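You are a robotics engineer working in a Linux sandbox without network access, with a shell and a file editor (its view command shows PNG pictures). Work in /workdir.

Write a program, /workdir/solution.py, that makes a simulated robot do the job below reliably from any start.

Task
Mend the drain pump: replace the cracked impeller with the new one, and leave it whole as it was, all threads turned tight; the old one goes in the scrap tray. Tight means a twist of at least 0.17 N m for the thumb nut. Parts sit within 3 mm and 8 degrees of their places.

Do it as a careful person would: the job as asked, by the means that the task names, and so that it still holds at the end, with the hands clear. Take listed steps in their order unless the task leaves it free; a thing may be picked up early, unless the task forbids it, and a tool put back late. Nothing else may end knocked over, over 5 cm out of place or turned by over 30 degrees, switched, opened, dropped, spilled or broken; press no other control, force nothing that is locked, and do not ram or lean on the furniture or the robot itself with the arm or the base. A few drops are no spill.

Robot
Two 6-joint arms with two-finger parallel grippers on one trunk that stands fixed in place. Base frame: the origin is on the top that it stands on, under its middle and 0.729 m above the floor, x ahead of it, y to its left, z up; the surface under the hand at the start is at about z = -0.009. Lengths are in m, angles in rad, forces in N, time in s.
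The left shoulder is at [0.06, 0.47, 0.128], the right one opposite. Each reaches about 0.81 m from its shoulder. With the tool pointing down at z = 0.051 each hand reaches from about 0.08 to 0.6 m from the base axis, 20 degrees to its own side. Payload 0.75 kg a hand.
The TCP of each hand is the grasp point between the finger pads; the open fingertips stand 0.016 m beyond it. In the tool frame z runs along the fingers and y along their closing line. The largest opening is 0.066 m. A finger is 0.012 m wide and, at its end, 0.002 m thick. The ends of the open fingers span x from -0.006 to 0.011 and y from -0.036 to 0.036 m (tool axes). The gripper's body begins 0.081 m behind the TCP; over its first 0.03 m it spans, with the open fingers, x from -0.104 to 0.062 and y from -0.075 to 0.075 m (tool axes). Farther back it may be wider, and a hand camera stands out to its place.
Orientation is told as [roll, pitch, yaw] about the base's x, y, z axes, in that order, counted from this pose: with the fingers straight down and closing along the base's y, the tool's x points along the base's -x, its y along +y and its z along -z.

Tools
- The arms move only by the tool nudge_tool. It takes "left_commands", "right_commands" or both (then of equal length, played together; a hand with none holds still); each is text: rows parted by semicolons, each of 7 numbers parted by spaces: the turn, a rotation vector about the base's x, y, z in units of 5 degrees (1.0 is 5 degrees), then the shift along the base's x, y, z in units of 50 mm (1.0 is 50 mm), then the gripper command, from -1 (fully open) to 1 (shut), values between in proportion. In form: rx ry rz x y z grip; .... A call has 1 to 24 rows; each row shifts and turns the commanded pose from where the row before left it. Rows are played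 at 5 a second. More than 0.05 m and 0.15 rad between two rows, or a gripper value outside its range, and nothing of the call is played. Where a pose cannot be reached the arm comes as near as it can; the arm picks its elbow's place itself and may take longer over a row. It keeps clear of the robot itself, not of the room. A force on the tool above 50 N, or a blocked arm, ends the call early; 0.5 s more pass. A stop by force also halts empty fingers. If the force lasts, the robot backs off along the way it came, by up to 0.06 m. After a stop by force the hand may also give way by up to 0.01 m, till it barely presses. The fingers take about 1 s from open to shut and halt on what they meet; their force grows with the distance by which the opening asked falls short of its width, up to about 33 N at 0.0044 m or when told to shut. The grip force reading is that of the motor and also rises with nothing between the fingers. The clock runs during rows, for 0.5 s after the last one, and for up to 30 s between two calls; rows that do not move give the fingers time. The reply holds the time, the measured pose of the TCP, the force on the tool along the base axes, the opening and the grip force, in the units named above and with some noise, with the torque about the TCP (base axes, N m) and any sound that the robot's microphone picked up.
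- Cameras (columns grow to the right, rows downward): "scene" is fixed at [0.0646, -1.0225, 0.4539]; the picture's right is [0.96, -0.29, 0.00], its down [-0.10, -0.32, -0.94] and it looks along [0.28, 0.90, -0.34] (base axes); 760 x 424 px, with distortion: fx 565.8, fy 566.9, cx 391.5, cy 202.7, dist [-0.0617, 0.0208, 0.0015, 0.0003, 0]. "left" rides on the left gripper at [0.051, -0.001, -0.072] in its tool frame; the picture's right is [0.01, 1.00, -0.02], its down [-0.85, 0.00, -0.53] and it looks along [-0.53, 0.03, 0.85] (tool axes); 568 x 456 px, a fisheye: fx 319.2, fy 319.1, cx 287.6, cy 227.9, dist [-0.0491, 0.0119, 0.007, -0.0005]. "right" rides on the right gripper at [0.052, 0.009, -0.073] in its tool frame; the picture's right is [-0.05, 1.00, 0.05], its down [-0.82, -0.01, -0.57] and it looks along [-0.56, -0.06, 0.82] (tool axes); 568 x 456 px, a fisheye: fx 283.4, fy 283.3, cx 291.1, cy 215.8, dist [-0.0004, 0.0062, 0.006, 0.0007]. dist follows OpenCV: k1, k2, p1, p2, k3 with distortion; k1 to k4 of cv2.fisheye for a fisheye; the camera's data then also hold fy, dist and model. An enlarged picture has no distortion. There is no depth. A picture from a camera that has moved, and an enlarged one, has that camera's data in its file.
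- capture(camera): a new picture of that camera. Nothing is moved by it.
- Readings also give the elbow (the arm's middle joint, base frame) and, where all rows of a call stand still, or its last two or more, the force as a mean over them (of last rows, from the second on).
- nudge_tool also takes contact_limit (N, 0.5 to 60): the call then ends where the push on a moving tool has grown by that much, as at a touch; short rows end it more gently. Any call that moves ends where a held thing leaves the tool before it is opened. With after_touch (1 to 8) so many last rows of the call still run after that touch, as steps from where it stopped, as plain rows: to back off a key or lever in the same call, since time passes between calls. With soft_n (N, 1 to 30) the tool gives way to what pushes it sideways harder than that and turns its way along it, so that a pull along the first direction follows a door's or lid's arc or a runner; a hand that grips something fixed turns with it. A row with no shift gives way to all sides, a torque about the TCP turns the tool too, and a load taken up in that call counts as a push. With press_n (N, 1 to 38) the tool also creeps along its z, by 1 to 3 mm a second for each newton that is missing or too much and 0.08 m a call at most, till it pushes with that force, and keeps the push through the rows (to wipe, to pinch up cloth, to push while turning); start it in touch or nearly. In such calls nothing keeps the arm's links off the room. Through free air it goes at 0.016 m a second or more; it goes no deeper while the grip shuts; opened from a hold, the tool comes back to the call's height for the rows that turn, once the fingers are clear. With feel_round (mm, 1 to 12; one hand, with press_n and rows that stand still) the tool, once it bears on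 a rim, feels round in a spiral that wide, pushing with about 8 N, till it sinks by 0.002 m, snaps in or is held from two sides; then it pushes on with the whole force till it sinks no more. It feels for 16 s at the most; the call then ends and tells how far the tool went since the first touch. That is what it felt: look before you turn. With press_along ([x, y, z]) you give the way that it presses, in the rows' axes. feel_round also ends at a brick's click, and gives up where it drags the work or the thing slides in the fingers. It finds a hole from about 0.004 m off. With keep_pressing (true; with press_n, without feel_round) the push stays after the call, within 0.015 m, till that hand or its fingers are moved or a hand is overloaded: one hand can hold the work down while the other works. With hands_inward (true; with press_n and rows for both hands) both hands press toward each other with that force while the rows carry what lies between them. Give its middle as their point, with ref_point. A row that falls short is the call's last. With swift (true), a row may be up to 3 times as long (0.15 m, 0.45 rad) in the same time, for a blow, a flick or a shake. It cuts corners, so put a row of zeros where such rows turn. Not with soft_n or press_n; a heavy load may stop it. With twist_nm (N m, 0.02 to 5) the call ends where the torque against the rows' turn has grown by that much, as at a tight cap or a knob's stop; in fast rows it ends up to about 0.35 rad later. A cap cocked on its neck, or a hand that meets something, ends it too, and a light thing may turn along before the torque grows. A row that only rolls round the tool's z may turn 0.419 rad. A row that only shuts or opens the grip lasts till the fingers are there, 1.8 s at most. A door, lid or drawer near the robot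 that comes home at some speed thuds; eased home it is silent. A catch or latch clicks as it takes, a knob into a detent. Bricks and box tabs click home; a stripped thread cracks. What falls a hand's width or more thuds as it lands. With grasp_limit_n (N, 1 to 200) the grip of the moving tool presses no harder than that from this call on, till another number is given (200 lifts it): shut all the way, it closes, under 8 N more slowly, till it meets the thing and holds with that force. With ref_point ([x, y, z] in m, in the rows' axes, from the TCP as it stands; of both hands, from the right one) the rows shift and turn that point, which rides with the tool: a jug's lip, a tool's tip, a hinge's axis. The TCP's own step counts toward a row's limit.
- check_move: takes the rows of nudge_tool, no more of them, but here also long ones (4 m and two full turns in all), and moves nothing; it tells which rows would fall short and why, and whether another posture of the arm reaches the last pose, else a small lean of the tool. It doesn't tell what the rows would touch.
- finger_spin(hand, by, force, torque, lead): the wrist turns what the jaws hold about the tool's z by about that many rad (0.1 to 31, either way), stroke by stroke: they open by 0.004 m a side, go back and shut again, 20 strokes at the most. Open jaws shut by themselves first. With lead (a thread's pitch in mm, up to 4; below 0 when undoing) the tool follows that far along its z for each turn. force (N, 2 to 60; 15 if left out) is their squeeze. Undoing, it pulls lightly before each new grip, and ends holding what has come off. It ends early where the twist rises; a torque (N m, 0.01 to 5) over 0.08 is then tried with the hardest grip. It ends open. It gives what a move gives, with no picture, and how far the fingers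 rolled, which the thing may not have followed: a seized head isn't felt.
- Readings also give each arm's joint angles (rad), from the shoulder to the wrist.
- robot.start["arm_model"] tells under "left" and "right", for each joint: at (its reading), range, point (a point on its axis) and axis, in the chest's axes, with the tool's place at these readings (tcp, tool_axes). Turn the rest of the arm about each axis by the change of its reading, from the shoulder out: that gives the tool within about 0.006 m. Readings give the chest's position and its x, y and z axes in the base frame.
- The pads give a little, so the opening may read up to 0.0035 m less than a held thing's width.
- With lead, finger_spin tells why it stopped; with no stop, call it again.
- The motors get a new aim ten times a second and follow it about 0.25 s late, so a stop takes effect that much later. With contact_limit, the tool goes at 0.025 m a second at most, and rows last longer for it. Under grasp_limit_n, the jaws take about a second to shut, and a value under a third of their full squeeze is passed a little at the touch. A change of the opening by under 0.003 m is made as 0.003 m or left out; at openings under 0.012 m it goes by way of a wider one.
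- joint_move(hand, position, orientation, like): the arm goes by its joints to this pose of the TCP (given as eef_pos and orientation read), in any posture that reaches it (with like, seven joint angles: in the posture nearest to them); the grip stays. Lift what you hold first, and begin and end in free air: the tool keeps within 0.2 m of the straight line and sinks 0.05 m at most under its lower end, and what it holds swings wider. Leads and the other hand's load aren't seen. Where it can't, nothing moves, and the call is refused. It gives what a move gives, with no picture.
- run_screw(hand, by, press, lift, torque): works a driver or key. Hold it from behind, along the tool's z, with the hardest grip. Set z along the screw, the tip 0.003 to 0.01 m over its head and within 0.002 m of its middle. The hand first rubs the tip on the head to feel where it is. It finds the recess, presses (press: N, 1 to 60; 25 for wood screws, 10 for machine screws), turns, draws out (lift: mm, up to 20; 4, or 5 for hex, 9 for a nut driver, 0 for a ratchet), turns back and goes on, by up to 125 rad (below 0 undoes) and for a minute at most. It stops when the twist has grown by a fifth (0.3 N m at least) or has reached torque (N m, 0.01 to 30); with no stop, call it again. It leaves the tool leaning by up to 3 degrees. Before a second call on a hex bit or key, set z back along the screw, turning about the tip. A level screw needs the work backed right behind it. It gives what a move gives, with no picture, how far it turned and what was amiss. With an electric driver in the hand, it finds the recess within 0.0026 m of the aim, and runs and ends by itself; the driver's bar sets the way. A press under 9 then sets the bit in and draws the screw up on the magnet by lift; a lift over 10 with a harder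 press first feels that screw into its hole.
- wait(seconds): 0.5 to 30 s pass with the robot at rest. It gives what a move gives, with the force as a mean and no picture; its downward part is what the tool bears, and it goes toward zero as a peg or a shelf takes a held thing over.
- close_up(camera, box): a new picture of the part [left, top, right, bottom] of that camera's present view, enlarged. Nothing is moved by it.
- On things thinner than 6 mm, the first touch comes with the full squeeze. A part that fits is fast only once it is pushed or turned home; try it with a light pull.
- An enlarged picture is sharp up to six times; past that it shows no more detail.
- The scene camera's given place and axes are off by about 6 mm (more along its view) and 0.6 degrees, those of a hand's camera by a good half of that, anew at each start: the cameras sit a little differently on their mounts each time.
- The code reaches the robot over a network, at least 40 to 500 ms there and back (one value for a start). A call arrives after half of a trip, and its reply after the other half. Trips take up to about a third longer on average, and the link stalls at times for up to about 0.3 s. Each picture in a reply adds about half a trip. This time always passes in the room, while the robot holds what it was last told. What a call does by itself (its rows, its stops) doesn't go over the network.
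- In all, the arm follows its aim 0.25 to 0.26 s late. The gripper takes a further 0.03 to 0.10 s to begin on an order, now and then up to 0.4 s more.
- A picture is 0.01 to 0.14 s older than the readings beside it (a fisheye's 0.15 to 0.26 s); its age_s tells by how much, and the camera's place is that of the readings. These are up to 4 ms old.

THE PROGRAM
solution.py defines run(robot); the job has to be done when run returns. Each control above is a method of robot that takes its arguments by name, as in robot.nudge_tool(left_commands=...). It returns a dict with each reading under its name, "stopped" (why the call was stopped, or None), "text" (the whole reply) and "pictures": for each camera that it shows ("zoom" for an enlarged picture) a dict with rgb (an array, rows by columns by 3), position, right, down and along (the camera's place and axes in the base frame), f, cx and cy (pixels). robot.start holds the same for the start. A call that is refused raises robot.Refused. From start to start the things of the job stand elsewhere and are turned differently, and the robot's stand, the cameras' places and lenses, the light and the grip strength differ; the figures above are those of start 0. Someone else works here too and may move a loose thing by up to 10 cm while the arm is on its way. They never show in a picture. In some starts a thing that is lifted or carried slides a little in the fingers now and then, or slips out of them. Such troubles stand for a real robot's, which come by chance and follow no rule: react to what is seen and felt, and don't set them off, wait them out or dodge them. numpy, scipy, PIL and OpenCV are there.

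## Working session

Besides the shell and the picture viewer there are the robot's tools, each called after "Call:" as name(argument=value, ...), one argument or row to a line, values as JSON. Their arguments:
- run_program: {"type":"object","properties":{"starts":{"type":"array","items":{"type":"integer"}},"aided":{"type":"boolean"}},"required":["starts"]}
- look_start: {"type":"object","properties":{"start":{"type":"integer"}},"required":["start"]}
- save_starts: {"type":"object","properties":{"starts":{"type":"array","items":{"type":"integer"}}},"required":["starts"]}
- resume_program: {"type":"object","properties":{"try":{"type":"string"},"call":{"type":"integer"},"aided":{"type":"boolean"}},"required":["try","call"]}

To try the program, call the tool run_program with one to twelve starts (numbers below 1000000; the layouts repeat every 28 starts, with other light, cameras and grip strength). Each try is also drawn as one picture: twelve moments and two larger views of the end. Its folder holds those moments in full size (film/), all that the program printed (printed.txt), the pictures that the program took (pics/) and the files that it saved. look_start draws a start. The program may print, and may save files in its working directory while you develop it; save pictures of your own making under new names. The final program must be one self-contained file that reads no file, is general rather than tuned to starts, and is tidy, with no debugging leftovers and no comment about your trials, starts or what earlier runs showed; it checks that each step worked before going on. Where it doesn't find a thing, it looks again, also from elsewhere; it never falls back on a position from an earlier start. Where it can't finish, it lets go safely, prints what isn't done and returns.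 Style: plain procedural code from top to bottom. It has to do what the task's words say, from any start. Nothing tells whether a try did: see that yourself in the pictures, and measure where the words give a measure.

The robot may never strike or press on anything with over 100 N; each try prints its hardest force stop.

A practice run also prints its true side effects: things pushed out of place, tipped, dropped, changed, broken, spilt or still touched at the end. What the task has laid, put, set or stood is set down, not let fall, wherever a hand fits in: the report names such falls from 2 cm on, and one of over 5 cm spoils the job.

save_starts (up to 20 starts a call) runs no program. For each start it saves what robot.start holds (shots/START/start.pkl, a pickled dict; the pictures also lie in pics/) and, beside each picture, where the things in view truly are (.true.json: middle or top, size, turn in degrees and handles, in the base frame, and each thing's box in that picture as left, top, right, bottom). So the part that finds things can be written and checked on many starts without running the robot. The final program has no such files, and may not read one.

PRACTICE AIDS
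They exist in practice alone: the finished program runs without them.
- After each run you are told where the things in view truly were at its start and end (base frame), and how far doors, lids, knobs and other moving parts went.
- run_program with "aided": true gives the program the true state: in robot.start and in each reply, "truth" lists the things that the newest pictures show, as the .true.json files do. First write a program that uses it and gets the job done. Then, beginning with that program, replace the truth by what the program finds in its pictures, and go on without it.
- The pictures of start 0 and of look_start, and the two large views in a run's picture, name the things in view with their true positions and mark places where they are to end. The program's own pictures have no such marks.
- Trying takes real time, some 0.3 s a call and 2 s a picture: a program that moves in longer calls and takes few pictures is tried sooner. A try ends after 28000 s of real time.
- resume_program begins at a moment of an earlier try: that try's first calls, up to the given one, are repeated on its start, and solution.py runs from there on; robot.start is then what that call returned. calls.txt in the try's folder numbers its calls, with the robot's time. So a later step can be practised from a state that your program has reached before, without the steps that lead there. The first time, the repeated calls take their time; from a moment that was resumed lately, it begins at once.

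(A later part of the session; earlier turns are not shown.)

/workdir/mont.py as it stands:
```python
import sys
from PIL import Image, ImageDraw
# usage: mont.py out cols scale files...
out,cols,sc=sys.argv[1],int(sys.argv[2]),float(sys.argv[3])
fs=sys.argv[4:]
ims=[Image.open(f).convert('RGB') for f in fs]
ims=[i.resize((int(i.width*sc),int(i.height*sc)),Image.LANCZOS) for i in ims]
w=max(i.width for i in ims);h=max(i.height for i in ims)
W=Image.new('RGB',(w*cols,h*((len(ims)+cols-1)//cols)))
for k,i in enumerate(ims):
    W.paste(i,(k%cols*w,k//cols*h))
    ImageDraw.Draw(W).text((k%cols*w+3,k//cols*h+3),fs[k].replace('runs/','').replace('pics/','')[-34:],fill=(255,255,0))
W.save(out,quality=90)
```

```bash
cd /workdir && cat src/y_job.py src/z_dev.py build.py x1.py
```

```text
# ---------------------------------------------------------------- the job

def new_job(robot):
    start = robot.start
    spread = np.diag(ARM_SPREAD * 2 + [0.03, 0.1, 0.1, 0.008, 0.5]) ** 2
    job = {"robot": robot, "arms": {}, "x": np.r_[np.zeros(36), 0.96, 0.25, 0.0, 0.005, 0.0], "spread": spread,
           "fitted": ["old impeller", "housing", "cover", "left nut", "right nut"], "lying": {}, "places": {}, "tints": {}}
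    chest = pose(start["chest position"], squared(np.transpose(start["chest axes"])))
    for name, side in (("left", 1), ("right", -1)):
        model = start["arm_model"][name]
        job["arms"][name] = {"name": name, "side": side, "model": model, "chest": chest, "lens": start["pictures"][name],
                             "shoulder": apply(chest, model["point"][1]), "trim": np.zeros(6), "lead": np.zeros(6),
                             "rub": 0.06, "grip": -1.0, "holds": None, "hold": None}
    take_readings(job, start)
    for arm in job["arms"].values():
        lens = arm["lens"]
        arm["camera"] = inv(arm["read"]) @ pose(lens["position"], squared(np.c_[lens["right"], lens["down"], lens["along"]]))
    return job


def survey(job):
    """Calibrates both arms on the pump, and finds the new impeller and the tray."""
    left, right = job["arms"]["left"], job["arms"]["right"]
    for arm in (left, right):
        aim_anew(job, arm)
        calibrate_camera(job, arm)
    for x, y, yaw in ((0.22, -0.12, 0.3), (0.16, -0.06, 0.8), (0.3, -0.1, 1.3)):
        glide(job, right, [hand((x, y, 0.3), yaw, (0.15, 0.35, 0))])
        if look_at_pump(job, right, 0.11):
            break
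    else:
        raise RuntimeError("the pump cannot be found")
    calibrate_arm(job, right)
    hunt(job, right, "new impeller", pump_pose(job) @ pose((-0.07, -0.14, 0)))
    hunt(job, right, "tray", pump_pose(job) @ pose((0.04, -0.22, 0)))
    calibrate_arm(job, take_turn(job, "left"))


def take(job, arm, name):
    """Gets a part into the hand, from wherever it is."""
    if name in job["fitted"]:
        take_off(job, arm, name)
    elif name in job["lying"]:
        pick_up(job, arm, name)


def lay_aside(job, arm, name):
    if name not in job["places"]:
        job["places"][name] = free_place(job, arm, name, ASIDE[name])
    take(job, arm, name)
    set_down(job, arm, *job["places"][name])


def scrap(job, arm, name):
    take(job, arm, name)
    overlook(job, arm, job["lying"]["tray"][:3, 3], 0.1)
    if not locate(job, arm, "tray", job["lying"]["tray"]):
        hunt(job, arm, "tray", job["lying"]["tray"])
    tray = job["lying"]["tray"]
    yaw = np.pi / 2 + wrap(yaw_of(tray), np.pi)
    set_down(job, arm, level(np.r_[tray[:2, 3] - (0.008, 0), pump_pose(job)[2, 3] + 0.004], 0), yaw)


def refit(job, arm, name):
    if "nut" in name and name in job["fitted"]:
        screw_down(job, arm, name, reach_fitted(job, arm, name)[2, 3])
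    else:
        take(job, arm, name)
        put_on(job, arm)
        if "nut" in name:
            screw_down(job, arm, name, 5 * MM)
    back_off(job, arm)
    see_pump(job, arm)
    seated = see_seated(job, arm, name)
    if seated is None or size(seated[:3, 3]) > 2 * MM or tilt_of(seated) > 4 * DEG:
        raise InterruptedError(f"the {name} does not sit in its place")


def recover(job, arm, name):
    """After an interruption: brings the hand clear, and finds out anew where the pump and the part are."""
    for either in job["arms"].values():
        aim_anew(job, either)
    take_turn(job, arm["name"])
    last = tool_pose(job, arm) @ arm["hold"] if arm["holds"] else job["lying"].get(name, seat(job, name))
    if not arm["holds"] or name in job["fitted"] or not gripping(job, arm):
        ease(job, arm, open_round(job, name))
    back_off(job, arm)
    find_pump(job, arm)
    if not arm["holds"]:
        job["lying"].pop(name, None)
        job["fitted"] = [other for other in job["fitted"] if other != name]
        if any(see_seated(job, arm, name, height * MM) is not None for height in range(0, int(PARTS[name]["pin"]), 8)):
            job["fitted"].append(name)
        else:
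            hunt(job, arm, name, last)


ASIDE = {"left nut": (0.1, 0.14, 0), "right nut": (0.09, -0.1, 0), "cover": (0.04, 0.21, 0), "housing": (-0.05, 0.2, 0)}
STEPS = [(lay_aside, "left", "left nut"), (lay_aside, "right", "right nut"), (lay_aside, "left", "cover"),
         (lay_aside, "left", "housing"), (scrap, "right", "old impeller"), (refit, "right", "new impeller"),
         (refit, "left", "housing"), (refit, "left", "cover"), (refit, "left", "left nut"), (refit, "right", "right nut"),
         (refit, "left", "left nut")]


def run(robot):
    robot = Counted(robot)  #D
    job = new_job(robot)
    try:
        if "done" not in job:
            survey(job)
            job["done"] = 0
        for step, side, name in STEPS[job["done"]:]:
            checkpoint(job, "s%d" % job["done"])  #D
            arm = take_turn(job, side)
            for attempt in range(4):
                try:
                    if attempt:
                        checkpoint(job, "r%d.%d" % (job["done"], attempt))  #D
                        recover(job, arm, name)
                    step(job, arm, name)
                    break
                except (InterruptedError, robot.Refused) as trouble:
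                    print(f"{name}: {trouble}")
                    log("TROUBLE", name, trouble)  #D
            else:
                raise RuntimeError("too many interruptions")
            job["done"] += 1
    except RuntimeError as trouble:
        print("Not done:", trouble)
    checkpoint(job, "end")  #D
    for arm in job["arms"].values():
        rest(job, arm)
import os, pickle, time, base64  #D
np.set_printoptions(precision=4, suppress=True, linewidth=200)  #D
DEV = {"n": 0, "calls": 0, "trace": [], "t0": time.time(), "truth": None}  #D
def log(*a):  #D
    with open("log.txt", "a") as f: print("[%d]" % DEV["calls"], *a, file=f)  #D
def trace(job, arm, reply):  #D
    DEV["trace"].append((DEV["calls"], arm["name"], arm["aim"].copy(), arm["q"].copy(), arm["force"], arm["torque"], arm["gap"], arm["holds"]))  #D
def state(job, arm, tag=""):  #D
    T = inv(pump_pose(job)) @ tool_pose(job, arm) @ pose((0, 0, FINGERTIP))  #D
    log("  *", tag, arm["name"], "tip", (T[:3, 3] / mm(job)).round(1), "lean", (T[:2, 2] / DEG).round(1), "F", arm["force"], "M", arm["torque"], "gap", arm["gap"], "lead", ((arm["aim"] - arm["q"] - sag(arm, arm["q"])) * 1000).round(0))  #D
def tell(*names):  #D
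    for t in DEV["truth"] or []:  #D
        if any(n in t["name"] for n in names) and "centre" in t: log("   TRUE", t["name"], t["centre"], t.get("yaw"), t.get("tilt"), t.get("foot_top_z"), t["size"])  #D
def show(job, tag, picture, model, found, blockers=()):  #D
    DEV["n"] += 1  #D
    im = picture["rgb"][:, :, ::-1].copy()  #D
    rows = visible(picture, model, found["pose"], blockers)  #D
    if len(rows):  #D
        _, uv, n = projected(picture, rows, found["pose"]); o, st = edges_across(picture, uv, n, 3)  #D
        for (u, v), g in zip(uv, (st * (abs(o) < 1.3)).max(1) > .25): cv2.circle(im, (int(u * 16), int(v * 16)), 12, (0, 255, 0) if g else (0, 0, 255), -1, cv2.LINE_AA, 4)  #D
    name = "d%04d_%03d_%s" % (DEV["calls"], DEV["n"], tag.replace(" ", "_"))  #D
    cv2.putText(im, "%.2f %d" % (found["score"], found["count"]), (5, 40), 0, .7, (0, 255, 255), 2)  #D
    cv2.imwrite(name + ".jpg", im, [cv2.IMWRITE_JPEG_QUALITY, 85])  #D
    meta = {k: picture[k] for k in ("f", "cx", "cy", "position")}  #D
    with open("views.pkl", "ab") as f: pickle.dump(dict(name=name, tag=tag, meta=meta, found=found, scale=job["x"][SCALE], fitted=list(job["fitted"]), blockers=[({k: m[k] for k in ("faces", "first")}, T) for m, T in blockers]), f)  #D
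    log("  saw", name, "score %.2f" % found["score"], found["count"])  #D
def checkpoint(job, tag):  #D
    log("CHECKPOINT", tag, "real %.0f s" % (time.time() - DEV["t0"]), "clock", DEV.get("clock"), "pump", job["x"][PUMP])  #D
    keep = dict(job, robot=None, arms={k: dict(a, lens=dict(a["lens"], rgb=np.zeros(a["lens"]["rgb"].shape[:2] + (0,)))) for k, a in job["arms"].items()})  #D
    with open("states.pkl", "ab") as f: pickle.dump((DEV["calls"], tag, keep), f)  #D
    pickle.dump(DEV["trace"], open("trace.pkl", "wb"))  #D
class Counted:  #D
    def __init__(s, robot): s.r = robot; s.start = robot.start; s.Refused = robot.Refused  #D
    def __getattr__(s, k):  #D
        def f(**a):  #D
            DEV["calls"] += 1  #D
            r = getattr(s.r, k)(**a)  #D
            DEV["truth"] = r.get("truth"); DEV["clock"] = r.get("clock", DEV.get("clock"))  #D
            extra = [l for l in r["text"].split("\n") if not l.startswith(("left_", "right_", "chest", "clock", "left joints", "right joints", "stops so far"))]  #D
            if extra and k not in ("close_up", "capture"): log("TEXT", k, extra)  #D
            return r  #D
        return f  #D
import sys,re,glob,pickle,base64
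# build.py [final] [extra.py] [resume=run:call]
args=sys.argv[1:]
final='final' in args
fs=sorted(glob.glob('/workdir/src/[a-y]_*.py'))
src=''.join(open(f).read() for f in fs)
if final:
    src=''.join(l for l in src.splitlines(True) if not l.rstrip().endswith('#D')).rstrip()+'\n'
else:
    src+='\n'+open('/workdir/src/z_dev.py').read()
    for a in args:
        if a.startswith('resume='):
            run,call,*at=a[7:].split(':');f=open(f'/workdir/runs/{run}/states.pkl','rb')
            while True:
                c,tag,job=pickle.load(f)
                if str(c)==call or tag==call: break
            if at:
                c=int(at[0])
                for k,n,aim,q,F,M,gap,h in pickle.load(open(f'/workdir/runs/{run}/trace.pkl','rb')):
                    if k<=c: job['arms'][n]['aim']=aim
            for a_ in job['arms'].values(): a_.setdefault('rub',.06)
            print('resume at call',c,tag)
            src+='\ndef new_job(robot):\n    job=pickle.loads(base64.b64decode(%r));job["robot"]=robot;DEV["calls"]=%d;take_readings(job,robot.start) if "left_eef_pos" in robot.start else 0\n    return job\n'%(base64.b64encode(pickle.dumps(job)),c)
    for a in args:
        if a.endswith('.py'): src+='\n'+open(a).read()
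compile(src,'solution.py','exec')
open('/workdir/solution.py','w').write(src)
def run(robot):
    robot=Counted(robot);job=new_job(robot);arm=job['arms']['right'];L=job['arms']['left']
    start=tool_pose(job,arm);ease(job,arm);state(job,arm,'eased')
    for n in (10,16,22,28,34):
        push(job,arm,-n);state(job,L,'   holder')
        play(job,arm,[arm['aim']]*2);state(job,arm,'again')
        ease(job,arm);state(job,arm,'eased')
        if tool_pose(job,arm)[2,3]>start[2,3]+.015: break
```

```bash
cd /workdir && cat src/c_vision.py src/e_look.py
```

```text
# ---------------------------------------------------------------- fitting a model's edges to a picture

def pixels(picture, points):
    """Where points of the camera's frame fall in a picture."""
    if picture.get("model") == "fisheye":
        off_axis = np.maximum(np.hypot(points[:, 0], points[:, 1]), 1e-9)
        angle = np.minimum(np.arctan2(off_axis, points[:, 2]), 1.4)
        bent = angle * np.polyval(np.r_[picture["dist"][::-1], 1], angle ** 2)
        flat = points[:, :2] * (bent / off_axis)[:, None]
    else:
        flat = points[:, :2] / np.maximum(points[:, 2:], 1e-3)
    return flat * (picture["f"], picture.get("fy", picture["f"])) + (picture["cx"] - 0.5, picture["cy"] - 0.5)


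def sample(image, uv):
    uv = np.asarray(uv, np.float32)
    grid = uv if uv.ndim == 3 else uv[None]
    got = cv2.remap(image, grid[..., 0], grid[..., 1], cv2.INTER_LINEAR)
    return got if uv.ndim == 3 else got[0]


def prepared(picture):
    """A picture with its colour gradients, in units of a clear edge."""
    image = cv2.GaussianBlur(np.sqrt(picture["rgb"].astype(np.float32) + 8), (0, 0), 1.0)
    gx, gy = cv2.Scharr(image, -1, 1, 0) / 32, cv2.Scharr(image, -1, 0, 1) / 32
    grain = np.median(np.sqrt((gx ** 2 + gy ** 2).sum(axis=2)))
    clear = np.float32(0.05 + 3 * grain)
    return dict(picture, gx=gx / clear, gy=gy / clear, maps={})


def visible(picture, model, T, blockers=(), most=900):
    """Edge points of a model at pose T (camera frame) that the picture should show."""
    rows = outlines(model, inv(T)[:3, 3])
    rows = rows[::max(1, len(rows) // (2 * most))]
    points = apply(T, rows[:, :3])
    uv = pixels(picture, points)
    keep = (points[:, 2] > 0.02) & (uv > 4).all(axis=1) & (uv < np.array(picture["rgb"].shape[1::-1]) - 5).all(axis=1)
    keep &= np.linalg.norm(np.cross(unit(points), rows[:, 3:] @ T[:3, :3].T), axis=1) > 0.25
    keep[keep] = ~hidden(model, rows[keep, :3], inv(T)[:3, 3])
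    for other, at in blockers:
        back = inv(at)
        keep[keep] = ~hidden(other, apply(back, points[keep]), back[:3, 3], 0.7 * MM)
    return rows[keep]


def projected(picture, rows, T):
    points = apply(T, rows[:, :3])
    uv = pixels(picture, points)
    along = unit(pixels(picture, points + rows[:, 3:] @ T[:3, :3].T * 1e-4) - uv)
    return points, uv, np.c_[-along[:, 1], along[:, 0]]


def edges_across(picture, uv, normals, reach):
    """For each point: the offsets along its normal at which like-directed edges lie, and their strengths."""
    steps = np.arange(-reach - 1, reach + 2, dtype=float)
    grid = uv[:, None] + normals[:, None] * steps[None, :, None]
    gx, gy = sample(picture["gx"], grid), sample(picture["gy"], grid)
    nx, ny = normals[:, None, :1], normals[:, None, 1:]
    across = np.linalg.norm(gx * nx + gy * ny, axis=2)
    askew = np.linalg.norm(gx * ny - gy * nx, axis=2)[:, 1:-1]
    before, here, after = across[:, :-2], across[:, 1:-1], across[:, 2:]
    peak = (here > before) & (here >= after)
    offsets = steps[1:-1] + peak * 0.5 * (after - before) / np.maximum(2 * here - before - after, 1e-6)
    return offsets, peak * np.clip(here - 1.5 * askew - 0.15, 0, 3)


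def tie(up, across, height, tilt, turn):
    """The information in a pose that is known to within these spreads."""
    along = np.outer(up, up)
    flat = np.eye(3) - along
    return block_diag(flat / across ** 2 + along / height ** 2, flat / tilt ** 2 + along / turn ** 2)


def fit(picture, model, T, blockers, prior, reach=8):
    """Refines the pose T of a model. Gives the pose, the share of its edges found, and the fit's information."""
    first = T
    result = {"pose": T, "score": 0.0, "count": 0, "info": np.zeros((6, 6))}
    for widths in ([0.6 * reach, 0.45 * reach, 0.3 * reach], [0.25 * reach + 0.5, 1.8, 1.3], [1.0, 0.8, 0.8]):
        rows = visible(picture, model, T, blockers)
        if len(rows) < 25:
            return result
        points, uv, normals = projected(picture, rows, T)
        moves = [np.eye(3)[k] + 0 * points for k in range(3)] + [np.cross(np.eye(3)[k], points - T[:3, 3]) for k in range(3)]
        J = np.stack([((pixels(picture, points + 1e-5 * m) - uv) * normals).sum(axis=1) / 1e-5 for m in moves], axis=1)
        offsets, strengths = edges_across(picture, uv, normals, int(2 * widths[0]) + 2)
        step = np.zeros(6)
        for width in np.repeat(widths, 2):
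            likely = strengths * np.exp(-0.5 * ((offsets - (J @ step)[:, None]) / width) ** 2)
            best = likely.argmax(axis=1)[:, None]
            weight = np.take_along_axis(likely, best, 1)[:, 0]
            weight = weight / np.maximum(np.take_along_axis(strengths, best, 1)[:, 0], 1)
            weighted = J.T * weight / (2 * width) ** 2
            info = weighted @ J
            step = np.linalg.solve(info + prior, weighted @ np.take_along_axis(offsets, best, 1)[:, 0] - prior @ minus(T, first))
        T = plus(T, step)
    near = np.abs(offsets - (J @ step)[:, None]) < 1.3
    found = np.minimum(2 * (strengths * near).max(axis=1), 1)
    return {"pose": T, "score": float(found.mean()), "count": len(rows), "info": info}


def edge_maps(picture, cell):
    """For eight directions: how near each cell of the picture lies to an edge of that direction."""
    if cell not in picture["maps"]:
        gx, gy = picture["gx"], picture["gy"]
        xx, xy, yy = (gx * gx).sum(axis=2), (gx * gy).sum(axis=2), (gy * gy).sum(axis=2)
        maps = []
        for angle in np.arange(8) * np.pi / 8:
            c, s = np.float32(np.cos(angle)), np.float32(np.sin(angle))
            across = np.maximum(c * c * xx + 2 * c * s * xy + s * s * yy, 0)
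            strength = np.sqrt(across) - 1.8 * np.sqrt(np.maximum(xx + yy - across, 0))
            strength = cv2.dilate(np.clip(2 * strength - 0.9, 0, 1), np.ones((cell | 1, cell | 1), np.uint8))
            strength = cv2.GaussianBlur(strength, (0, 0), 0.6 * cell)[::cell, ::cell]
            maps.append(strength - 0.7 * cv2.blur(strength, (13, 13)))
        picture["maps"][cell] = np.array(maps)
    return picture["maps"][cell]


def search(picture, model, guesses, up, span, blockers, slack, keep=3, cell=3):
    """Slides each guessed pose by up to span across the direction up, and fits the best matches."""
    found = []
    for T in guesses:
        rows = visible(picture, model, T, blockers, most=200)
        if len(rows) < 25:
            continue
        points, uv, normals = projected(picture, rows, T)
        middle = points.mean(axis=0)
        ways = swing(UP, up if up[2] > 0 else -up)[:, :2].T
        per_metre = (pixels(picture, middle + ways * 1e-4) - pixels(picture, middle[None])) / 1e-4
        half = int(np.clip(span * np.linalg.norm(per_metre, axis=1).max() / cell, 1, 45))
        maps = np.pad(edge_maps(picture, cell), ((0, 0), (half, half + 1), (half, half + 1)))
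        direction = np.round(np.arctan2(normals[:, 1], normals[:, 0]) * 8 / np.pi).astype(int) % 8
        u, v = np.round(uv / cell).astype(int).T
        scores = sliding_window_view(maps, (2 * half + 1,) * 2, axis=(1, 2))[direction, v, u].sum(axis=0) / (len(rows) + 20)
        row, column = np.unravel_index(scores.argmax(), scores.shape)
        slide = np.linalg.solve(per_metre.T, (np.array([column, row]) - half) * cell) @ ways
        found.append((scores.max(), shifted(T, slide)))
    found.sort(key=lambda f: -f[0])
    fits = [fit(picture, model, T, blockers, tie(up, *slack), reach=2 * cell + 1) for _, T in found[:keep]]
    return sorted(fits, key=lambda f: -f["score"] * f["count"] / (f["count"] + 20))


# ---------------------------------------------------------------- looking with the hands' cameras

# How far a fit may stray from its guess: across, in height, in tilt and in turn.
FREE = (0.02, 0.02, 5 * DEG, 5 * DEG)


def mm(job):
    """The length, in metres, of a model's millimetre."""
    return job["x"][SCALE] * MM


def pump_pose(job, x=None):
    place = (job["x"] if x is None else x)[PUMP]
    return level(place[:3], place[3])


def pump_shape(job, without=()):
    pieces = list(MOTOR)
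    for name in job["fitted"]:
        if name not in without:
            pieces += placed(PARTS[name]["pieces"], pose(PARTS[name]["seat"]))
    return shape(pieces, job["x"][SCALE])


def part_shape(job, name):
    return shape(TRAY) if name == "tray" else shape(PARTS[name]["pieces"], job["x"][SCALE])


def seat(job, name):
    return pump_pose(job) @ pose(np.array(PARTS[name]["seat"]) * mm(job))


def zoom(job, arm, points, margin):
    """An enlarged picture of these points (camera frame) and the margin round them."""
    points = points[points[:, 2] > 0.02]
    if not len(points):
        points = np.array([[0, 0, 0.1]])
    flat, extra = points[:, :2] / points[:, 2:], margin / points[:, 2:]
    low, high = np.clip((flat - extra).min(axis=0), -1.2, 1.0), np.clip((flat + extra).max(axis=0), -1.0, 1.2)
    corners = pixels(arm["lens"], np.array([[a[0], b[1], 1] for a in (low, high) for b in (low, high)]))
    first = np.array([corners[:2, 0].max(), corners[::2, 1].max()])
    last = np.array([corners[2:, 0].min(), corners[1::2, 1].min()])
    frame = np.array(arm["lens"]["rgb"].shape[1::-1]) - 1
    first = np.clip(np.minimum(first, (first + last) / 2 - 20), 0, frame - 40)
    last = np.clip(last, first + 40, frame)
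    reply = job["robot"].close_up(camera=arm["name"], box=[int(v) for v in np.r_[first, last]])
    return prepared(reply["pictures"]["zoom"])


def in_the_way(job, arm, held=True, pump=None):
    """What may hide a thing from the hand's camera: the fingers, what they hold, and the pump."""
    back = inv(camera_mount(job, arm))
    blockers = [(finger_shape(arm["gap"]), back)]
    if held and arm["holds"]:
        blockers.append((part_shape(job, arm["holds"]), back @ arm["hold"]))
    if pump:
        blockers.append((pump, inv(camera_pose(job, arm)) @ pump_pose(job)))
    return blockers


def calibrate_camera(job, arm):
    """Finds the camera's true place on the hand from the outline of the fingers."""
    for gap, yaw in ((WIDEST, 0.0), (0.05, -0.6), (WIDEST, -1.2)):
        glide(job, arm, [hand((0.22, 0.24 * arm["side"], 0.28), yaw * arm["side"])])
        set_fingers(job, arm, gap)
        back, fingers = inv(arm["camera"]), finger_shape(arm["gap"])
        picture = zoom(job, arm, apply(back, fingers["edges"][:, :3][fingers["edges"][:, 2] > 0]), 0.012)
        guesses = [shifted(back, UP * depth * MM) for depth in range(-24, 25, 2)]
        fits = search(picture, fingers, guesses, UP, 0.015, (), (4 * MM, 4 * MM, 0.12 * DEG, 0.12 * DEG), keep=4)
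        if fits and fits[0]["score"] > 0.75:
            show(job, "fingers", picture, fingers, fits[0])  #D
            log("camera", minus(inv(fits[0]["pose"]), arm["camera"]) * 1000)  #D
            arm["camera"] = inv(fits[0]["pose"])
            return
    raise RuntimeError(f"the {arm['name']} camera does not show its fingers clearly")


def learn(job, arm, found, may_have_moved):
    """Corrects the calibration and the pump's place by a fit of the pump (a Kalman step)."""
    start, spread = job["x"], job["spread"].copy()
    offsets = SLOTS[arm["name"]] + np.arange(6)
    spread[offsets, offsets] += 0.0003 ** 2

    def surprise(x):
        expected = inv(camera_pose(job, arm, x)) @ pump_pose(job, x)
        return minus(found["pose"], pose(expected[:3, 3] * start[SCALE] / x[SCALE], expected[:3, :3]))

    for loose in ([True] if may_have_moved else [False, True]):
        spread[PUMP, PUMP] += loose * np.diag([0.02, 0.02, 0.0001, 0.2]) ** 2
        x = start
        for _ in range(3):
            miss = surprise(x)
            H = np.transpose([(miss - surprise(x + step)) / 1e-6 for step in 1e-6 * np.eye(len(x))])
            noise = np.linalg.inv(found["info"] + np.eye(6)) + 0.0007 ** 2 * H[:, offsets] @ H[:, offsets].T
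            weight = np.linalg.inv(H @ spread @ H.T + noise)
            miss = miss + H @ (x - start)
            x = start + spread @ H.T @ weight @ miss
        log("   learn", arm["name"], loose, "chi %.1f" % (miss @ weight @ miss), "pump", x[PUMP].round(4), "scale %.4f" % x[SCALE], (x[offsets] * 1000).round(0))  #D
        if miss @ weight @ miss < 60:
            spread -= spread @ H.T @ weight @ H @ spread
            job["x"], job["spread"] = x, (spread + spread.T) / 2
            return True
    return False


def fit_pump(job, arm, span, turn=42 * DEG, without=()):
    """The fit of the pump within span and turn of where it was, or None."""
    model, blockers = pump_shape(job, without), in_the_way(job, arm)
    view, was = inv(camera_pose(job, arm)), pump_pose(job)
    picture = zoom(job, arm, apply(view @ was, model["edges"][:, :3]), span)
    tiles = np.arange(-(span // 0.05), span // 0.05 + 1) * 0.06
    turns = np.arange(-1, 2) * 2.5 * DEG if span < 0.015 else np.arange(-turn, turn + DEG, 6 * DEG)
    guesses = [view @ shifted(was, (x, y, 0)) @ level((0, 0, 0), angle) for x in tiles for y in tiles for angle in turns]
    fits = search(picture, model, guesses, view[:3, 2], min(span, 0.04), blockers, FREE, 2 if span < 0.015 else 6)
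    if fits and span >= 0.015:
        fits = [fit(picture, model, fits[0]["pose"], blockers, tie(UP, *FREE))]
    if fits: show(job, "pump", picture, model, fits[0], blockers)  #D
    return fits[0] if fits and fits[0]["score"] > 0.55 and fits[0]["count"] > 50 else None


def look_at_pump(job, arm, span=0.008, may_have_moved=True, **options):
    """Looks for the pump within span of where it was, and learns from the sight. Whether it is there."""
    found = fit_pump(job, arm, span, **options)
    return bool(found) and found["count"] > 100 * may_have_moved and learn(job, arm, found, may_have_moved)


def calibrate_arm(job, arm):
    """Looks at the pump from several sides, which shows how the joints' readings are off and how large the parts are."""
    side, seen = arm["side"], 0
    for x, y, z, yaw in ((0.0, 0.11, 0.27, 0.2), (-0.05, 0.05, 0.21, -0.5), (0.03, 0.08, 0.21, 1.6),
                         (0.0, 0.04, 0.185, 0.5), (-0.02, 0.08, 0.25, 0.9), (0.02, 0.1, 0.23, 0.0)):
        if seen < 4:
            glide(job, arm, [hand(pump_pose(job)[:3, 3] + (x, y * side, z), -yaw * side)])
            seen += look_at_pump(job, arm, 0.012 if seen > 1 else 0.035, False) or look_at_pump(job, arm, 0.11)
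    if seen < 4:
        raise RuntimeError(f"the {arm['name']} camera does not show the pump clearly")
```

```bash
cd /workdir && cat src/f_find.py; cat ed.py lg.py; nproc
```

```text
# ---------------------------------------------------------------- finding loose things and free places

LOOSE = (0.01, 0.008, 10 * DEG, 10 * DEG)
HELD = (3 * MM, 3 * MM, 4 * DEG, 4 * DEG)
BOARD = 0.011
TWINS = {"old impeller": "new impeller", "new impeller": "old impeller", "left nut": "right nut", "right nut": "left nut"}


def travel(job, arm, goal):
    """Goes to goal at a height at which the fingers, and what they hold, clear the pump."""
    now = tool_pose(job, arm)
    hang = max(FINGERTIP, arm["hold"][2, 3] if arm["holds"] else 0)
    top = max([STUD_TOP] + [PARTS[name]["seat"][2] + PARTS[name]["top"] for name in job["fitted"]])
    height = pump_pose(job)[2, 3] + top * mm(job) + hang + 0.018
    if size(goal[:2, 3] - now[:2, 3]) < 0.012 and size(minus(goal, now)[3:]) < 0.15:
        height = 0
    glide(job, arm, [shifted(T, UP * (height - T[2, 3])) for T in (now, goal) if T[2, 3] < height - 0.003] + [goal])


def rest(job, arm):
    now, goal = tool_pose(job, arm), hand((0.2, 0.3 * arm["side"], 0.29), -0.7 * arm["side"])
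    if size(hand_angles(arm, now)[1]) > 0.7:
        glide(job, arm, [now @ pose(-UP * 0.08), goal], pace=0.02)
    elif size(minus(goal, now)[:3]) > 0.03:
        travel(job, arm, goal)


def take_turn(job, name):
    """The arm of that name, with the other one out of its way."""
    rest(job, job["arms"]["left" if name == "right" else "right"])
    return job["arms"][name]


def overlook(job, arm, spot, reach):
    """A picture from high above, past anything in the fingers, of what lies within reach of a spot on the table."""
    yaw, ahead = (-arm["side"] * np.pi / 2, -0.04) if arm["holds"] else (heading(arm, spot), 0.05)
    x, y = np.clip(spot[:2] - ahead * rot(UP * yaw)[:2, 0], (0.12, -0.33), (0.33, 0.33))
    travel(job, arm, hand((x, arm["side"] * max(arm["side"] * y, 0.02), 0.28), yaw))
    if not arm["holds"]:
        set_fingers(job, arm, WIDEST)
    return zoom(job, arm, apply(inv(camera_pose(job, arm)), spot + ring(reach, 0, count=12)[:, :3]), 0)


def see_pump(job, arm):
    """Brings the pump's place up to date; a pump that is far from where it was interrupts the step."""
    was = pump_pose(job)
    if not (look_at_pump(job, arm) or look_at_pump(job, arm, 0.035)):
        raise InterruptedError("the pump is not to be seen in its place")
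    if size(minus(pump_pose(job), was) * [1, 1, 1, 0.05, 0.05, 0.05]) > 0.015:
        raise InterruptedError("the pump has moved")


def find_pump(job, arm):
    for x, y, turn in ((0, 0.03, 42), (-0.06, 0.1, 180), (0.06, 0.1, 180)):
        overlook(job, arm, pump_pose(job)[:3, 3] + (x, y * arm["side"], 0), 0.1)
        if look_at_pump(job, arm) or look_at_pump(job, arm, 0.11, turn=turn * DEG):
            return
    raise RuntimeError("the pump cannot be found standing upright")


def turned(T, name, span, step):
    """T turned about its own axis by up to span each way, as far as its symmetry tells turns apart."""
    turns = PARTS[name]["turns"] if name in PARTS else 2
    span = min(span, np.pi / turns) if turns else 0
    count = int(np.ceil(span / step))
    return [T @ level((0, 0, 0), angle) for angle in np.linspace(-span, span, 2 * count + 1)]


def radius_of(model):
    return float(np.linalg.norm(model["edges"][:, :2], axis=1).max())


def match(job, arm, name, guesses, span, turn, slack, picture=None):
    """The best fit of a thing within span and turn of the guessed poses; "at" is its pose in the base frame."""
    model, view = part_shape(job, name), inv(camera_pose(job, arm))
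    blockers, up = in_the_way(job, arm, arm["holds"] != name, pump_shape(job, [name])), view[:3, 2]
    picture = picture or zoom(job, arm, apply(view @ guesses[0], model["edges"][:, :3]), span)
    radius = radius_of(model) * picture["f"] / max((view @ guesses[0])[2, 3], 0.03)
    cell = int(np.clip(radius / 22, 2, 6))
    starts = [view @ T for guess in guesses for T in turned(guess, name, turn, 1.8 * cell / radius)]
    fits = search(picture, model, starts, up, span, blockers, slack, 3 + len(guesses) // 2, cell)
    if fits and "nut" in name and radius > 90:
        model = shape(KNURLED_NUT, job["x"][SCALE])
        starts = [fits[0]["pose"] @ level((0, 0, 0), angle * DEG) for angle in range(0, 360, 3)]
        fits = search(picture, model, starts, up, 1.2 * MM, blockers, slack)
    if not fits:
        return {"score": 0.0, "at": guesses[0], "picture": picture}
    starts = [pose(fits[0]["pose"][:3, 3] * far, fits[0]["pose"][:3, :3]) for far in (0.97, 0.985, 1, 1.015, 1.03)]
    best = max(fits[:1] + search(picture, model, starts, up, 1 * MM, blockers, slack, 5, 2), key=lambda f: f["score"])
    show(job, name, picture, model, best, blockers)  #D
    share = min(best["count"] / (0.2 * len(model["edges"])), 1)
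    return dict(best, at=inv(view) @ best["pose"], score=best["score"] * share, picture=picture)


def tint(colours):
    logs = np.log(np.asarray(colours, float) + 10)
    return logs - logs.mean(axis=-1, keepdims=True)


def is_twin(job, name, found):
    """Whether a match is the other part of the same shape: the other nut by its place, an impeller by its colour."""
    other = TWINS.get(name)
    if "impeller" in name:
        hub = pixels(found["picture"], apply(found["pose"], ring(5.7, 21)[:, :3] * mm(job)))
        seen = np.median(tint(sample(found["picture"]["rgb"], hub)), axis=0)
        own = job["tints"].setdefault(name, seen)
        if other in job["tints"] and size(seen - job["tints"][other]) < size(seen - own) - 0.1:
            return True
    return other in job["lying"] and size(found["at"][:2, 3] - job["lying"][other][:2, 3]) < 0.012


def locate(job, arm, name, T, span=0.012):
    """Looks whether a loose thing lies within span of T, flat or aslant, and notes how it lies."""
    found = match(job, arm, name, [T], span, 8 * DEG, LOOSE)
    if found["score"] < 0.7:
        flat = level(np.r_[T[:2, 3], pump_pose(job)[2, 3]], yaw_of(T))
        slants = [plus(flat, np.r_[-UP * 0.003, axis]) for axis in ring(0.38, 0, count=8)[:, :3]] * (name != "tray")
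        again = match(job, arm, name, [flat, shifted(flat, -UP * BOARD)] + slants, span, 30 * DEG, LOOSE, found["picture"])
        found = max(found, again, key=lambda f: f["score"])
    log("   locate", name, "%.2f" % found["score"], found["at"][:3, 3].round(4), "yaw %.1f tilt %.1f" % (yaw_of(found["at"]) / DEG, tilt_of(found["at"]) / DEG))  #D
    if found["score"] < 0.55 or is_twin(job, name, found):
        return False
    job["lying"][name] = found["at"] if tilt_of(found["at"]) > 3 * DEG else level(found["at"][:3, 3], yaw_of(found["at"]))
    return True


def hunt(job, arm, name, last):
    """Searches the table for a loose thing, first round the pose last and then farther off."""
    model, z = part_shape(job, name), pump_pose(job)[2, 3]
    spots = [np.array([x, y * arm["side"], z]) for x in (0.08, 0.22, 0.36) for y in (0.0, 0.15, 0.3)]
    for spot in [np.r_[last[:2, 3], z]] + sorted(spots, key=lambda s: size(s - last[:3, 3])):
        picture = overlook(job, arm, spot, 0.12 + radius_of(model))
        view, blockers = inv(camera_pose(job, arm)), in_the_way(job, arm, pump=pump_shape(job))
        radius = radius_of(model) * picture["f"] / apply(view, spot)[2]
        tiles = [level(spot + (x, y, 0), yaw_of(last)) for x in (-0.09, -0.03, 0.03, 0.09) for y in (-0.09, -0.03, 0.03, 0.09)]
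        cell = 2 if radius < 40 else 3
        starts = [view @ T for tile in tiles for T in turned(tile, name, np.pi, 2.5 * cell / radius)]
        tried = []
        for found in search(picture, model, starts, view[:3, 2], 0.035, blockers, LOOSE, 24, cell):
            T = inv(view) @ found["pose"]
            if found["score"] > 0.25 and len(tried) < 4 and all(size(T[:3, 3] - other) > 0.012 for other in tried):
                show(job, "hunt " + name, picture, model, found, blockers)  #D
                tried.append(T[:3, 3])
                if locate(job, arm, name, T):
                    return
    raise RuntimeError(f"the {name} cannot be found lying upright")


def see_hold(job, arm):
    """Measures how the held part sits in the fingers."""
    name, tool = arm["holds"], tool_pose(job, arm)
    found = match(job, arm, name, [tool @ arm["hold"]], 5 * MM, 3 * DEG, HELD)
    if found["score"] < 0.65:
        pads = tool @ pose(UP * 0.011)
        slid = [pads @ pose(UP * down * MM, rot((0, angle * DEG, 0))) @ inv(pads) @ tool @ arm["hold"]
                for down in (0, 4) for angle in (0, -7, 7, -14, 14, -22, 22)]
        found = max(found, match(job, arm, name, slid, 8 * MM, 9 * DEG, HELD), key=lambda f: f["score"])
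    if found["score"] < 0.5:
        raise InterruptedError(f"the {name} is not to be seen in the fingers")
    log("   hold", name, (minus(inv(tool) @ found["at"], arm["hold"]) * 1000).round(1))  #D
    arm["hold"] = inv(tool) @ found["at"]


def see_seated(job, arm, name, height=0.0):
    """The pose, counted from its seat, of a part that is about height above it. None if it is not there."""
    guesses = [shifted(seat(job, name), UP * (height + more * MM)) for more in (0, -2, 2, 4)]
    found = match(job, arm, name, guesses, 4 * MM, 30 * DEG if "impeller" in name else 2 * DEG, HELD)
    T = inv(seat(job, name)) @ found["at"]
    log("   seated", name, "%.2f" % found["score"], (T[:3, 3] * 1000).round(2), "yaw %.1f tilt %.1f" % (yaw_of(T) / DEG, tilt_of(T) / DEG))  #D
    return T if found["score"] > 0.5 and size(T[:2, 3]) < 3 * MM and not is_twin(job, name, found) else None


def see_studs(job, arm, name):
    """A part's seat in the pump's frame as its studs show it; the loose parts round them may sit a little aside."""
    home = pose(np.array(PARTS[name]["seat"]) * mm(job))
    model = shape([p for side in STUDS if side * home[1, 3] >= 0 for p in STUDS[side]], job["x"][SCALE])
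    T, blockers = inv(camera_pose(job, arm)) @ pump_pose(job), in_the_way(job, arm)
    blockers += [(part_shape(job, other), inv(camera_pose(job, arm)) @ seat(job, other)) for other in job["fitted"]]
    picture = zoom(job, arm, apply(T, model["edges"][model["edges"][:, 2] > 0.1, :3]), 0.012)
    fits = search(picture, model, [T], T[:3, 2], 2 * MM, blockers, (2 * MM, 0.1 * MM, 0.01 * DEG, 1 * DEG))
    if fits: show(job, "studs", picture, model, fits[0], blockers); log("   studs", (minus(inv(T) @ fits[0]["pose"] @ home, home) * 1000).round(2))  #D
    return inv(T) @ fits[0]["pose"] @ home if fits and fits[0]["score"] > 0.5 else home


def obstacles(job, name):
    """Points on the mast, the pump and the loose things, but for the one named."""
    points = [ring(0.04 if z < 0.09 else 0.025, z, count=16)[:, :3] for z in np.arange(0, 0.3, 0.02)]
    points.append(apply(pump_pose(job), pump_shape(job, [name])["edges"][::2, :3]))
    points += [apply(T, part_shape(job, other)["edges"][::2, :3]) for other, T in job["lying"].items() if other != name]
    return np.vstack(points)


def clearance(points, tool, gap):
    """How far the fingers, the camera and the gripper's body stay from these points."""
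    own, half = apply(inv(tool), points) / MM, gap / 2 / MM
    boxes = [(-8, 12, half + 9, -2, 15.8), (-15, 16, half + 19, -24, -2), (-30, 24, half + 42, -81, -24),
             (25, 80, 28, -100, -52), (-104, 62, 75, -200, -81)]
    outside = [np.maximum(np.maximum((x0, -y, z0) - own, own - (x1, y, z1)), 0) for x0, x1, y, z0, z1 in boxes]
    return float(np.linalg.norm(outside, axis=2).min()) * MM


def grasp_pose(job, name, T, yaw, lean=0.0):
    """The tool's pose that has the part at T between the pads, the fingers pointing outward by lean."""
    tips = apply(T, UP * (PARTS[name]["tips"] * mm(job) + 0.004 * abs(lean)))
    R = swing(UP, T[:3, 2]) @ rot(UP * yaw) @ rot((0, -lean, 0)) @ FINGERS_DOWN
    return pose(tips, R) @ pose((-NUT_AXIS if "nut" in name else -PAD_MIDDLE, 0, -FINGERTIP))


def open_round(job, name):
    return min(PARTS[name]["width"] * mm(job) + 0.012, WIDEST)


def way_to_hold(job, arm, name, T):
    """The yaw and lean with which the hand best takes a part at T, so that it also reaches the part's seat."""
    points, home = obstacles(job, name), seat(job, name)
    least = float(np.clip((distance(arm, home[:3, 3]) - 0.5) / 0.25, 0.35 * (name == "old impeller"), 0.4)) * ("nut" not in name)
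    if name in ("cover", "housing"):
        usual, turns = heading(arm, home[:3, 3]) + wrap(yaw_of(T) - yaw_of(home)), (0, -0.2, 0.2, -0.4, 0.4)
    elif name in job["fitted"]:
        usual, turns = yaw_of(home) - arm["side"] * 80 * DEG, (0,)
    else:
        usual, turns = heading(arm, T[:3, 3]), np.arange(-9, 10) * 0.3
    ways = []
    for turn in turns:
        for lean in (least, max(least, 0.15), max(least, 0.3)):
            room = clearance(points, grasp_pose(job, name, T, usual + turn, lean), open_round(job, name))
            ways.append((min(room / MM, 12) - abs(turn) - 8 * lean, usual + turn, lean, room))
    log("   way", name, np.round(max(ways), 3), "usual %.2f" % usual)  #D
    return max(ways)[1:]


def free_place(job, arm, name, wish):
    """A pose for a part on bare board, as near to wish (in the pump's frame) as there is room for it and the hand."""
    pump, cell = pump_pose(job), 0.004
    middle = apply(pump, (0, 0.17 * arm["side"], 0))
    picture = overlook(job, arm, middle, 0.17)
    steps = np.arange(-45, 46) * cell
    grid = middle + np.stack(np.meshgrid(steps, steps, [0], indexing="ij"), axis=-1).reshape(-1, 3)
    points = apply(inv(camera_pose(job, arm)), grid)
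    uv = pixels(picture, points)
    seen = ((uv > 0) & (uv < np.array(picture["rgb"].shape[1::-1]) - 1)).all(axis=1)
    for model, T in in_the_way(job, arm, pump=pump_shape(job)):
        seen &= ~hidden(model, apply(inv(T), points), inv(T)[:3, 3], 1 * MM)
    colours = sample(cv2.blur(picture["rgb"], (5, 5)), uv).astype(float)
    board = np.median(colours[seen & (np.abs(apply(inv(pump), grid)[:, :2]) < (0.1, 0.2)).all(axis=1)], axis=0)
    light = colours.sum(axis=1) / board.sum()
    bare = seen & (np.linalg.norm(tint(colours) - tint(board), axis=1) < 0.17) & (light > 0.45) & (light < 1.4)
    bare = np.pad(bare.reshape(len(steps), -1)[1:-1, 1:-1], 1).astype(np.uint8)
    room = cv2.distanceTransform(bare, cv2.DIST_L2, 5) * cell
    cv2.imwrite("d%04d_bare.jpg" % DEV["calls"], cv2.resize(np.hstack([colours.reshape(91, 91, 3), colours.reshape(91, 91, 3) * bare[..., None]])[::-1, ::-1, ::-1].astype(np.uint8), None, fx=3, fy=3))  #D
    outline, others = part_shape(job, name)["edges"][::4, :3], obstacles(job, name)
    ranked = []
    for spot in grid[room.ravel() > 0.02][::3]:
        cells = np.clip(np.round((apply(level(spot - middle, yaw_of(pump)), outline)) / cell).astype(int) + 45, 0, 90)
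        spare = min(room[cells[:, 0], cells[:, 1]].min(), 0.016)
        if spare > 0:
            ranked.append((size(spot - apply(pump, wish)) - 4 * spare, level(spot, yaw_of(pump))))
    yaw, lean, _ = way_to_hold(job, arm, name, seat(job, name))
    for _, T in sorted(ranked, key=lambda r: r[0]):
        if clearance(others, grasp_pose(job, name, T, yaw, lean), open_round(job, name)) > 0.012:
            log("   place", name, apply(inv(pump), T[:3, 3]).round(3))  #D
            return T, yaw
    raise RuntimeError(f"there is no free place for the {name}")

import re
def sub(f,a,b):
    s=open('/workdir/src/'+f).read();assert s.count(a)==1,(f,a,s.count(a));open('/workdir/src/'+f,'w').write(s.replace(a,b))
def func(f,name,new):
    L=open('/workdir/src/'+f).read().split('\n')
    i=[k for k,l in enumerate(L) if l.startswith('def %s('%name)];assert len(i)==1,(f,name);i=i[0];j=i+1
    while j<len(L) and (not L[j] or L[j][0]==' '): j+=1
    if new:
        while not L[j-1]: j-=1
    L[i:j]=new.strip('\n').split('\n') if new else []
    open('/workdir/src/'+f,'w').write('\n'.join(L))
import sys,re,os
# lg.py RUN a b [regex] [width]
run,a,b=sys.argv[1],int(sys.argv[2]),int(sys.argv[3]);rx=re.compile(sys.argv[4] if len(sys.argv)>4 else '.');w=int(sys.argv[5]) if len(sys.argv)>5 else 190
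n=0
for l in open(f'/workdir/runs/{run}/log.txt'):
    m=re.match(r'\[(\d+)\]',l)
    if m and a<=int(m.group(1))<=b and rx.search(l) and not re.search(r"TEXT \['stops so far: \d+'\]",l):
        l=re.sub(r'\s+',' ',l).replace('[ ','[').replace(' ]',']')
        print(l[:w]);n+=1
        if n>=150: print('...');break
2
```

```bash
cd /workdir && python3 lg.py 028_start14 0 2000 'drive' 130 | head -50; ls runs/031_start0 | grep -E 'd03[0-9][0-9]' | head -30
```

```text
[289] drive [0.1 0.2 19.8 2. -0.4 0.8] newtons 2.0 F [-1.2 -3.5 -8.2] M [0.09 -0.01 0.01] 
[290] drive [-0.2 0.2 18.6 2.9 -0.6 0.7] newtons 2.0 F [-1.6 -3.2 -8.1] M [0.16 -0.02 0.01] 
[291] drive [-0.1 -0.1 16.9 2.9 -0.6 0.6] newtons 5.0 F [0.5 2.1 -5.4] M [-0.14 0.01 0.05] 
[292] drive [-0.1 -0.1 16.9 2.9 -0.6 0.6] newtons 5.0 F [0.2 1.7 -7.] M [-0.09 -0.01 0.02] 
[293] drive [-0.4 -0.4 15.1 -0. -0.1 0.6] newtons 8.0 F [-0.1 -0.8 -9.1] M [0.1 0.02 0.04] 
[294] drive [-0.3 -0.5 13.6 -1.7 2.2 -0.4] newtons 8.0 F [1.7 0. -9.8] M [0.06 0.01 0.03] 
[295] drive [-2. -4.9 -3.8 -31.2 14.3 -0.5] newtons 11.0 F [0.3 0.8 -2.5] M [0.02 0.01 0.] 
[341] drive [0.3 -1. -6. -1.8 -1.3 0.2] newtons 2.0 F [-2.6 -5. 1.6] M [0.04 -0.05 -0.08] 
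[342] drive [0.1 -1.2 -5.5 -4. 0.3 1.9] newtons 2.0 F [-0.7 0.6 9.2] M [-0.13 0.11 0.04] 
[343] drive [0.1 -1.2 -5.6 -6. 0. 3.9] newtons 5.0 F [-0.1 1.4 10.1] M [-0.12 0.04 0.01] 
[344] drive [0.1 -1.2 -5.6 -6. 0. 3.9] newtons 8.0 F [0.1 0.3 15.1] M [-0.17 0.13 0.04] 
[345] drive [0.1 -1.1 -5.5 -7.9 -0.2 7.] newtons 11.0 F [1.1 1.9 16.] M [-0.01 0.1 0.09] 
[346] drive [0.1 -1.1 -5.5 -7.9 -0.2 8.] newtons 14.0 F [-0.1 0.9 16.9] M [-0.08 0.15 0.03] 
[347] drive [0.1 -1.2 -5.5 -7.8 -0.1 10.] newtons 17.0 F [0.1 1.2 21.4] M [0.01 0.15 0.11] 
[348] drive [0. -1.1 -5.4 -6.7 0.1 14.] newtons 20.0 F [1.2 2. 24.1] M [-0.03 0.09 0.13] 
[349] drive [0.1 -1.2 -5.3 -7.5 0. 19.1] newtons 23.0 F [2.2 5. 28.2] M [-0.02 0.17 0.12] 
[350] drive [0.1 -1.1 -5. -7.4 0.1 21.1] newtons 26.0 F [0.5 2. 26.6] M [0.15 0.07 0.1] 
[351] drive [0.2 -1.1 -5. -7.2 0.2 27.2] newtons 29.0 F [2.1 2.7 34.1] M [-0.07 0.19 0.09] 
[390] drive [-0.7 -0.6 -6.6 7.9 2.9 -11.3] newtons 2.0 F [-1.1 4.2 0.7] M [0.17 -0.03 -0.05] 
[391] drive [-0.7 -0.7 -6.1 3.5 0.3 -12.9] newtons 5.0 F [-0.5 4.8 4.2] M [0.16 0.13 -0.08] 
[392] drive [-0.9 -0.7 -6.1 7.2 1.5 -15.2] newtons 8.0 F [2.2 -2.9 14.2] M [0. 0.22 -0.09] 
[393] drive [-0.8 -0.7 -6.1 5.3 0.9 -15.] newtons 11.0 F [-1.3 5.1 12.2] M [-0.14 -0.05 -0.1] 
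[394] drive [-0.8 -0.7 -6.1 5.3 0.9 -15.] newtons 14.0 F [-0.3 3.5 16.] M [-0.05 0.13 -0.11] 
[428] drive [-0.4 -0.4 -6.7 2.3 3.5 -1.4] newtons 2.0 F [3.6 -8. 4.3] M [0.19 0.03 -0.03] 
[429] drive [-0.5 -0.4 -6.5 2.3 3.5 -1.4] newtons 5.0 F [3.1 -3.9 13.] M [0.18 0.2 -0.05] 
[430] drive [-0.6 -0.3 -6.5 4.2 4.1 -1.5] newtons 8.0 F [2.8 -3.5 12.6] M [0.01 0.24 -0.08] 
[431] drive [-0.6 -0.3 -6.5 4. 1.9 -1.3] newtons 11.0 F [0.5 1.4 14.] M [0.01 0.27 -0.03] 
[432] drive [-0.7 -0.4 -6.4 5.8 2.6 -1.4] newtons 14.0 F [1.2 -3.2 20.2] M [0.16 0.21 -0.06] 
d0306_003_pump.jpg
d0308_004_pump.jpg
d0345_005_pump.jpg
d0346_006_old_impeller.jpg
d0349_007_pump.jpg
d0350_008_pump.jpg
d0360_009_pump.jpg
d0361_010_old_impeller.jpg
d0364_011_pump.jpg
d0365_012_pump.jpg
d0375_013_pump.jpg
d0376_014_old_impeller.jpg
d0379_015_pump.jpg
d0380_016_pump.jpg
d0381_017_old_impeller.jpg
d0390_018_pump.jpg
```

```bash
cd /workdir && python3 mont.py v/a.jpg 2 1 runs/031_start0/d0306_003_pump.jpg runs/031_start0/d0308_004_pump.jpg runs/031_start0/d0349_007_pump.jpg runs/031_start0/d0350_008_pump.jpg
```

```text
(no output)
```

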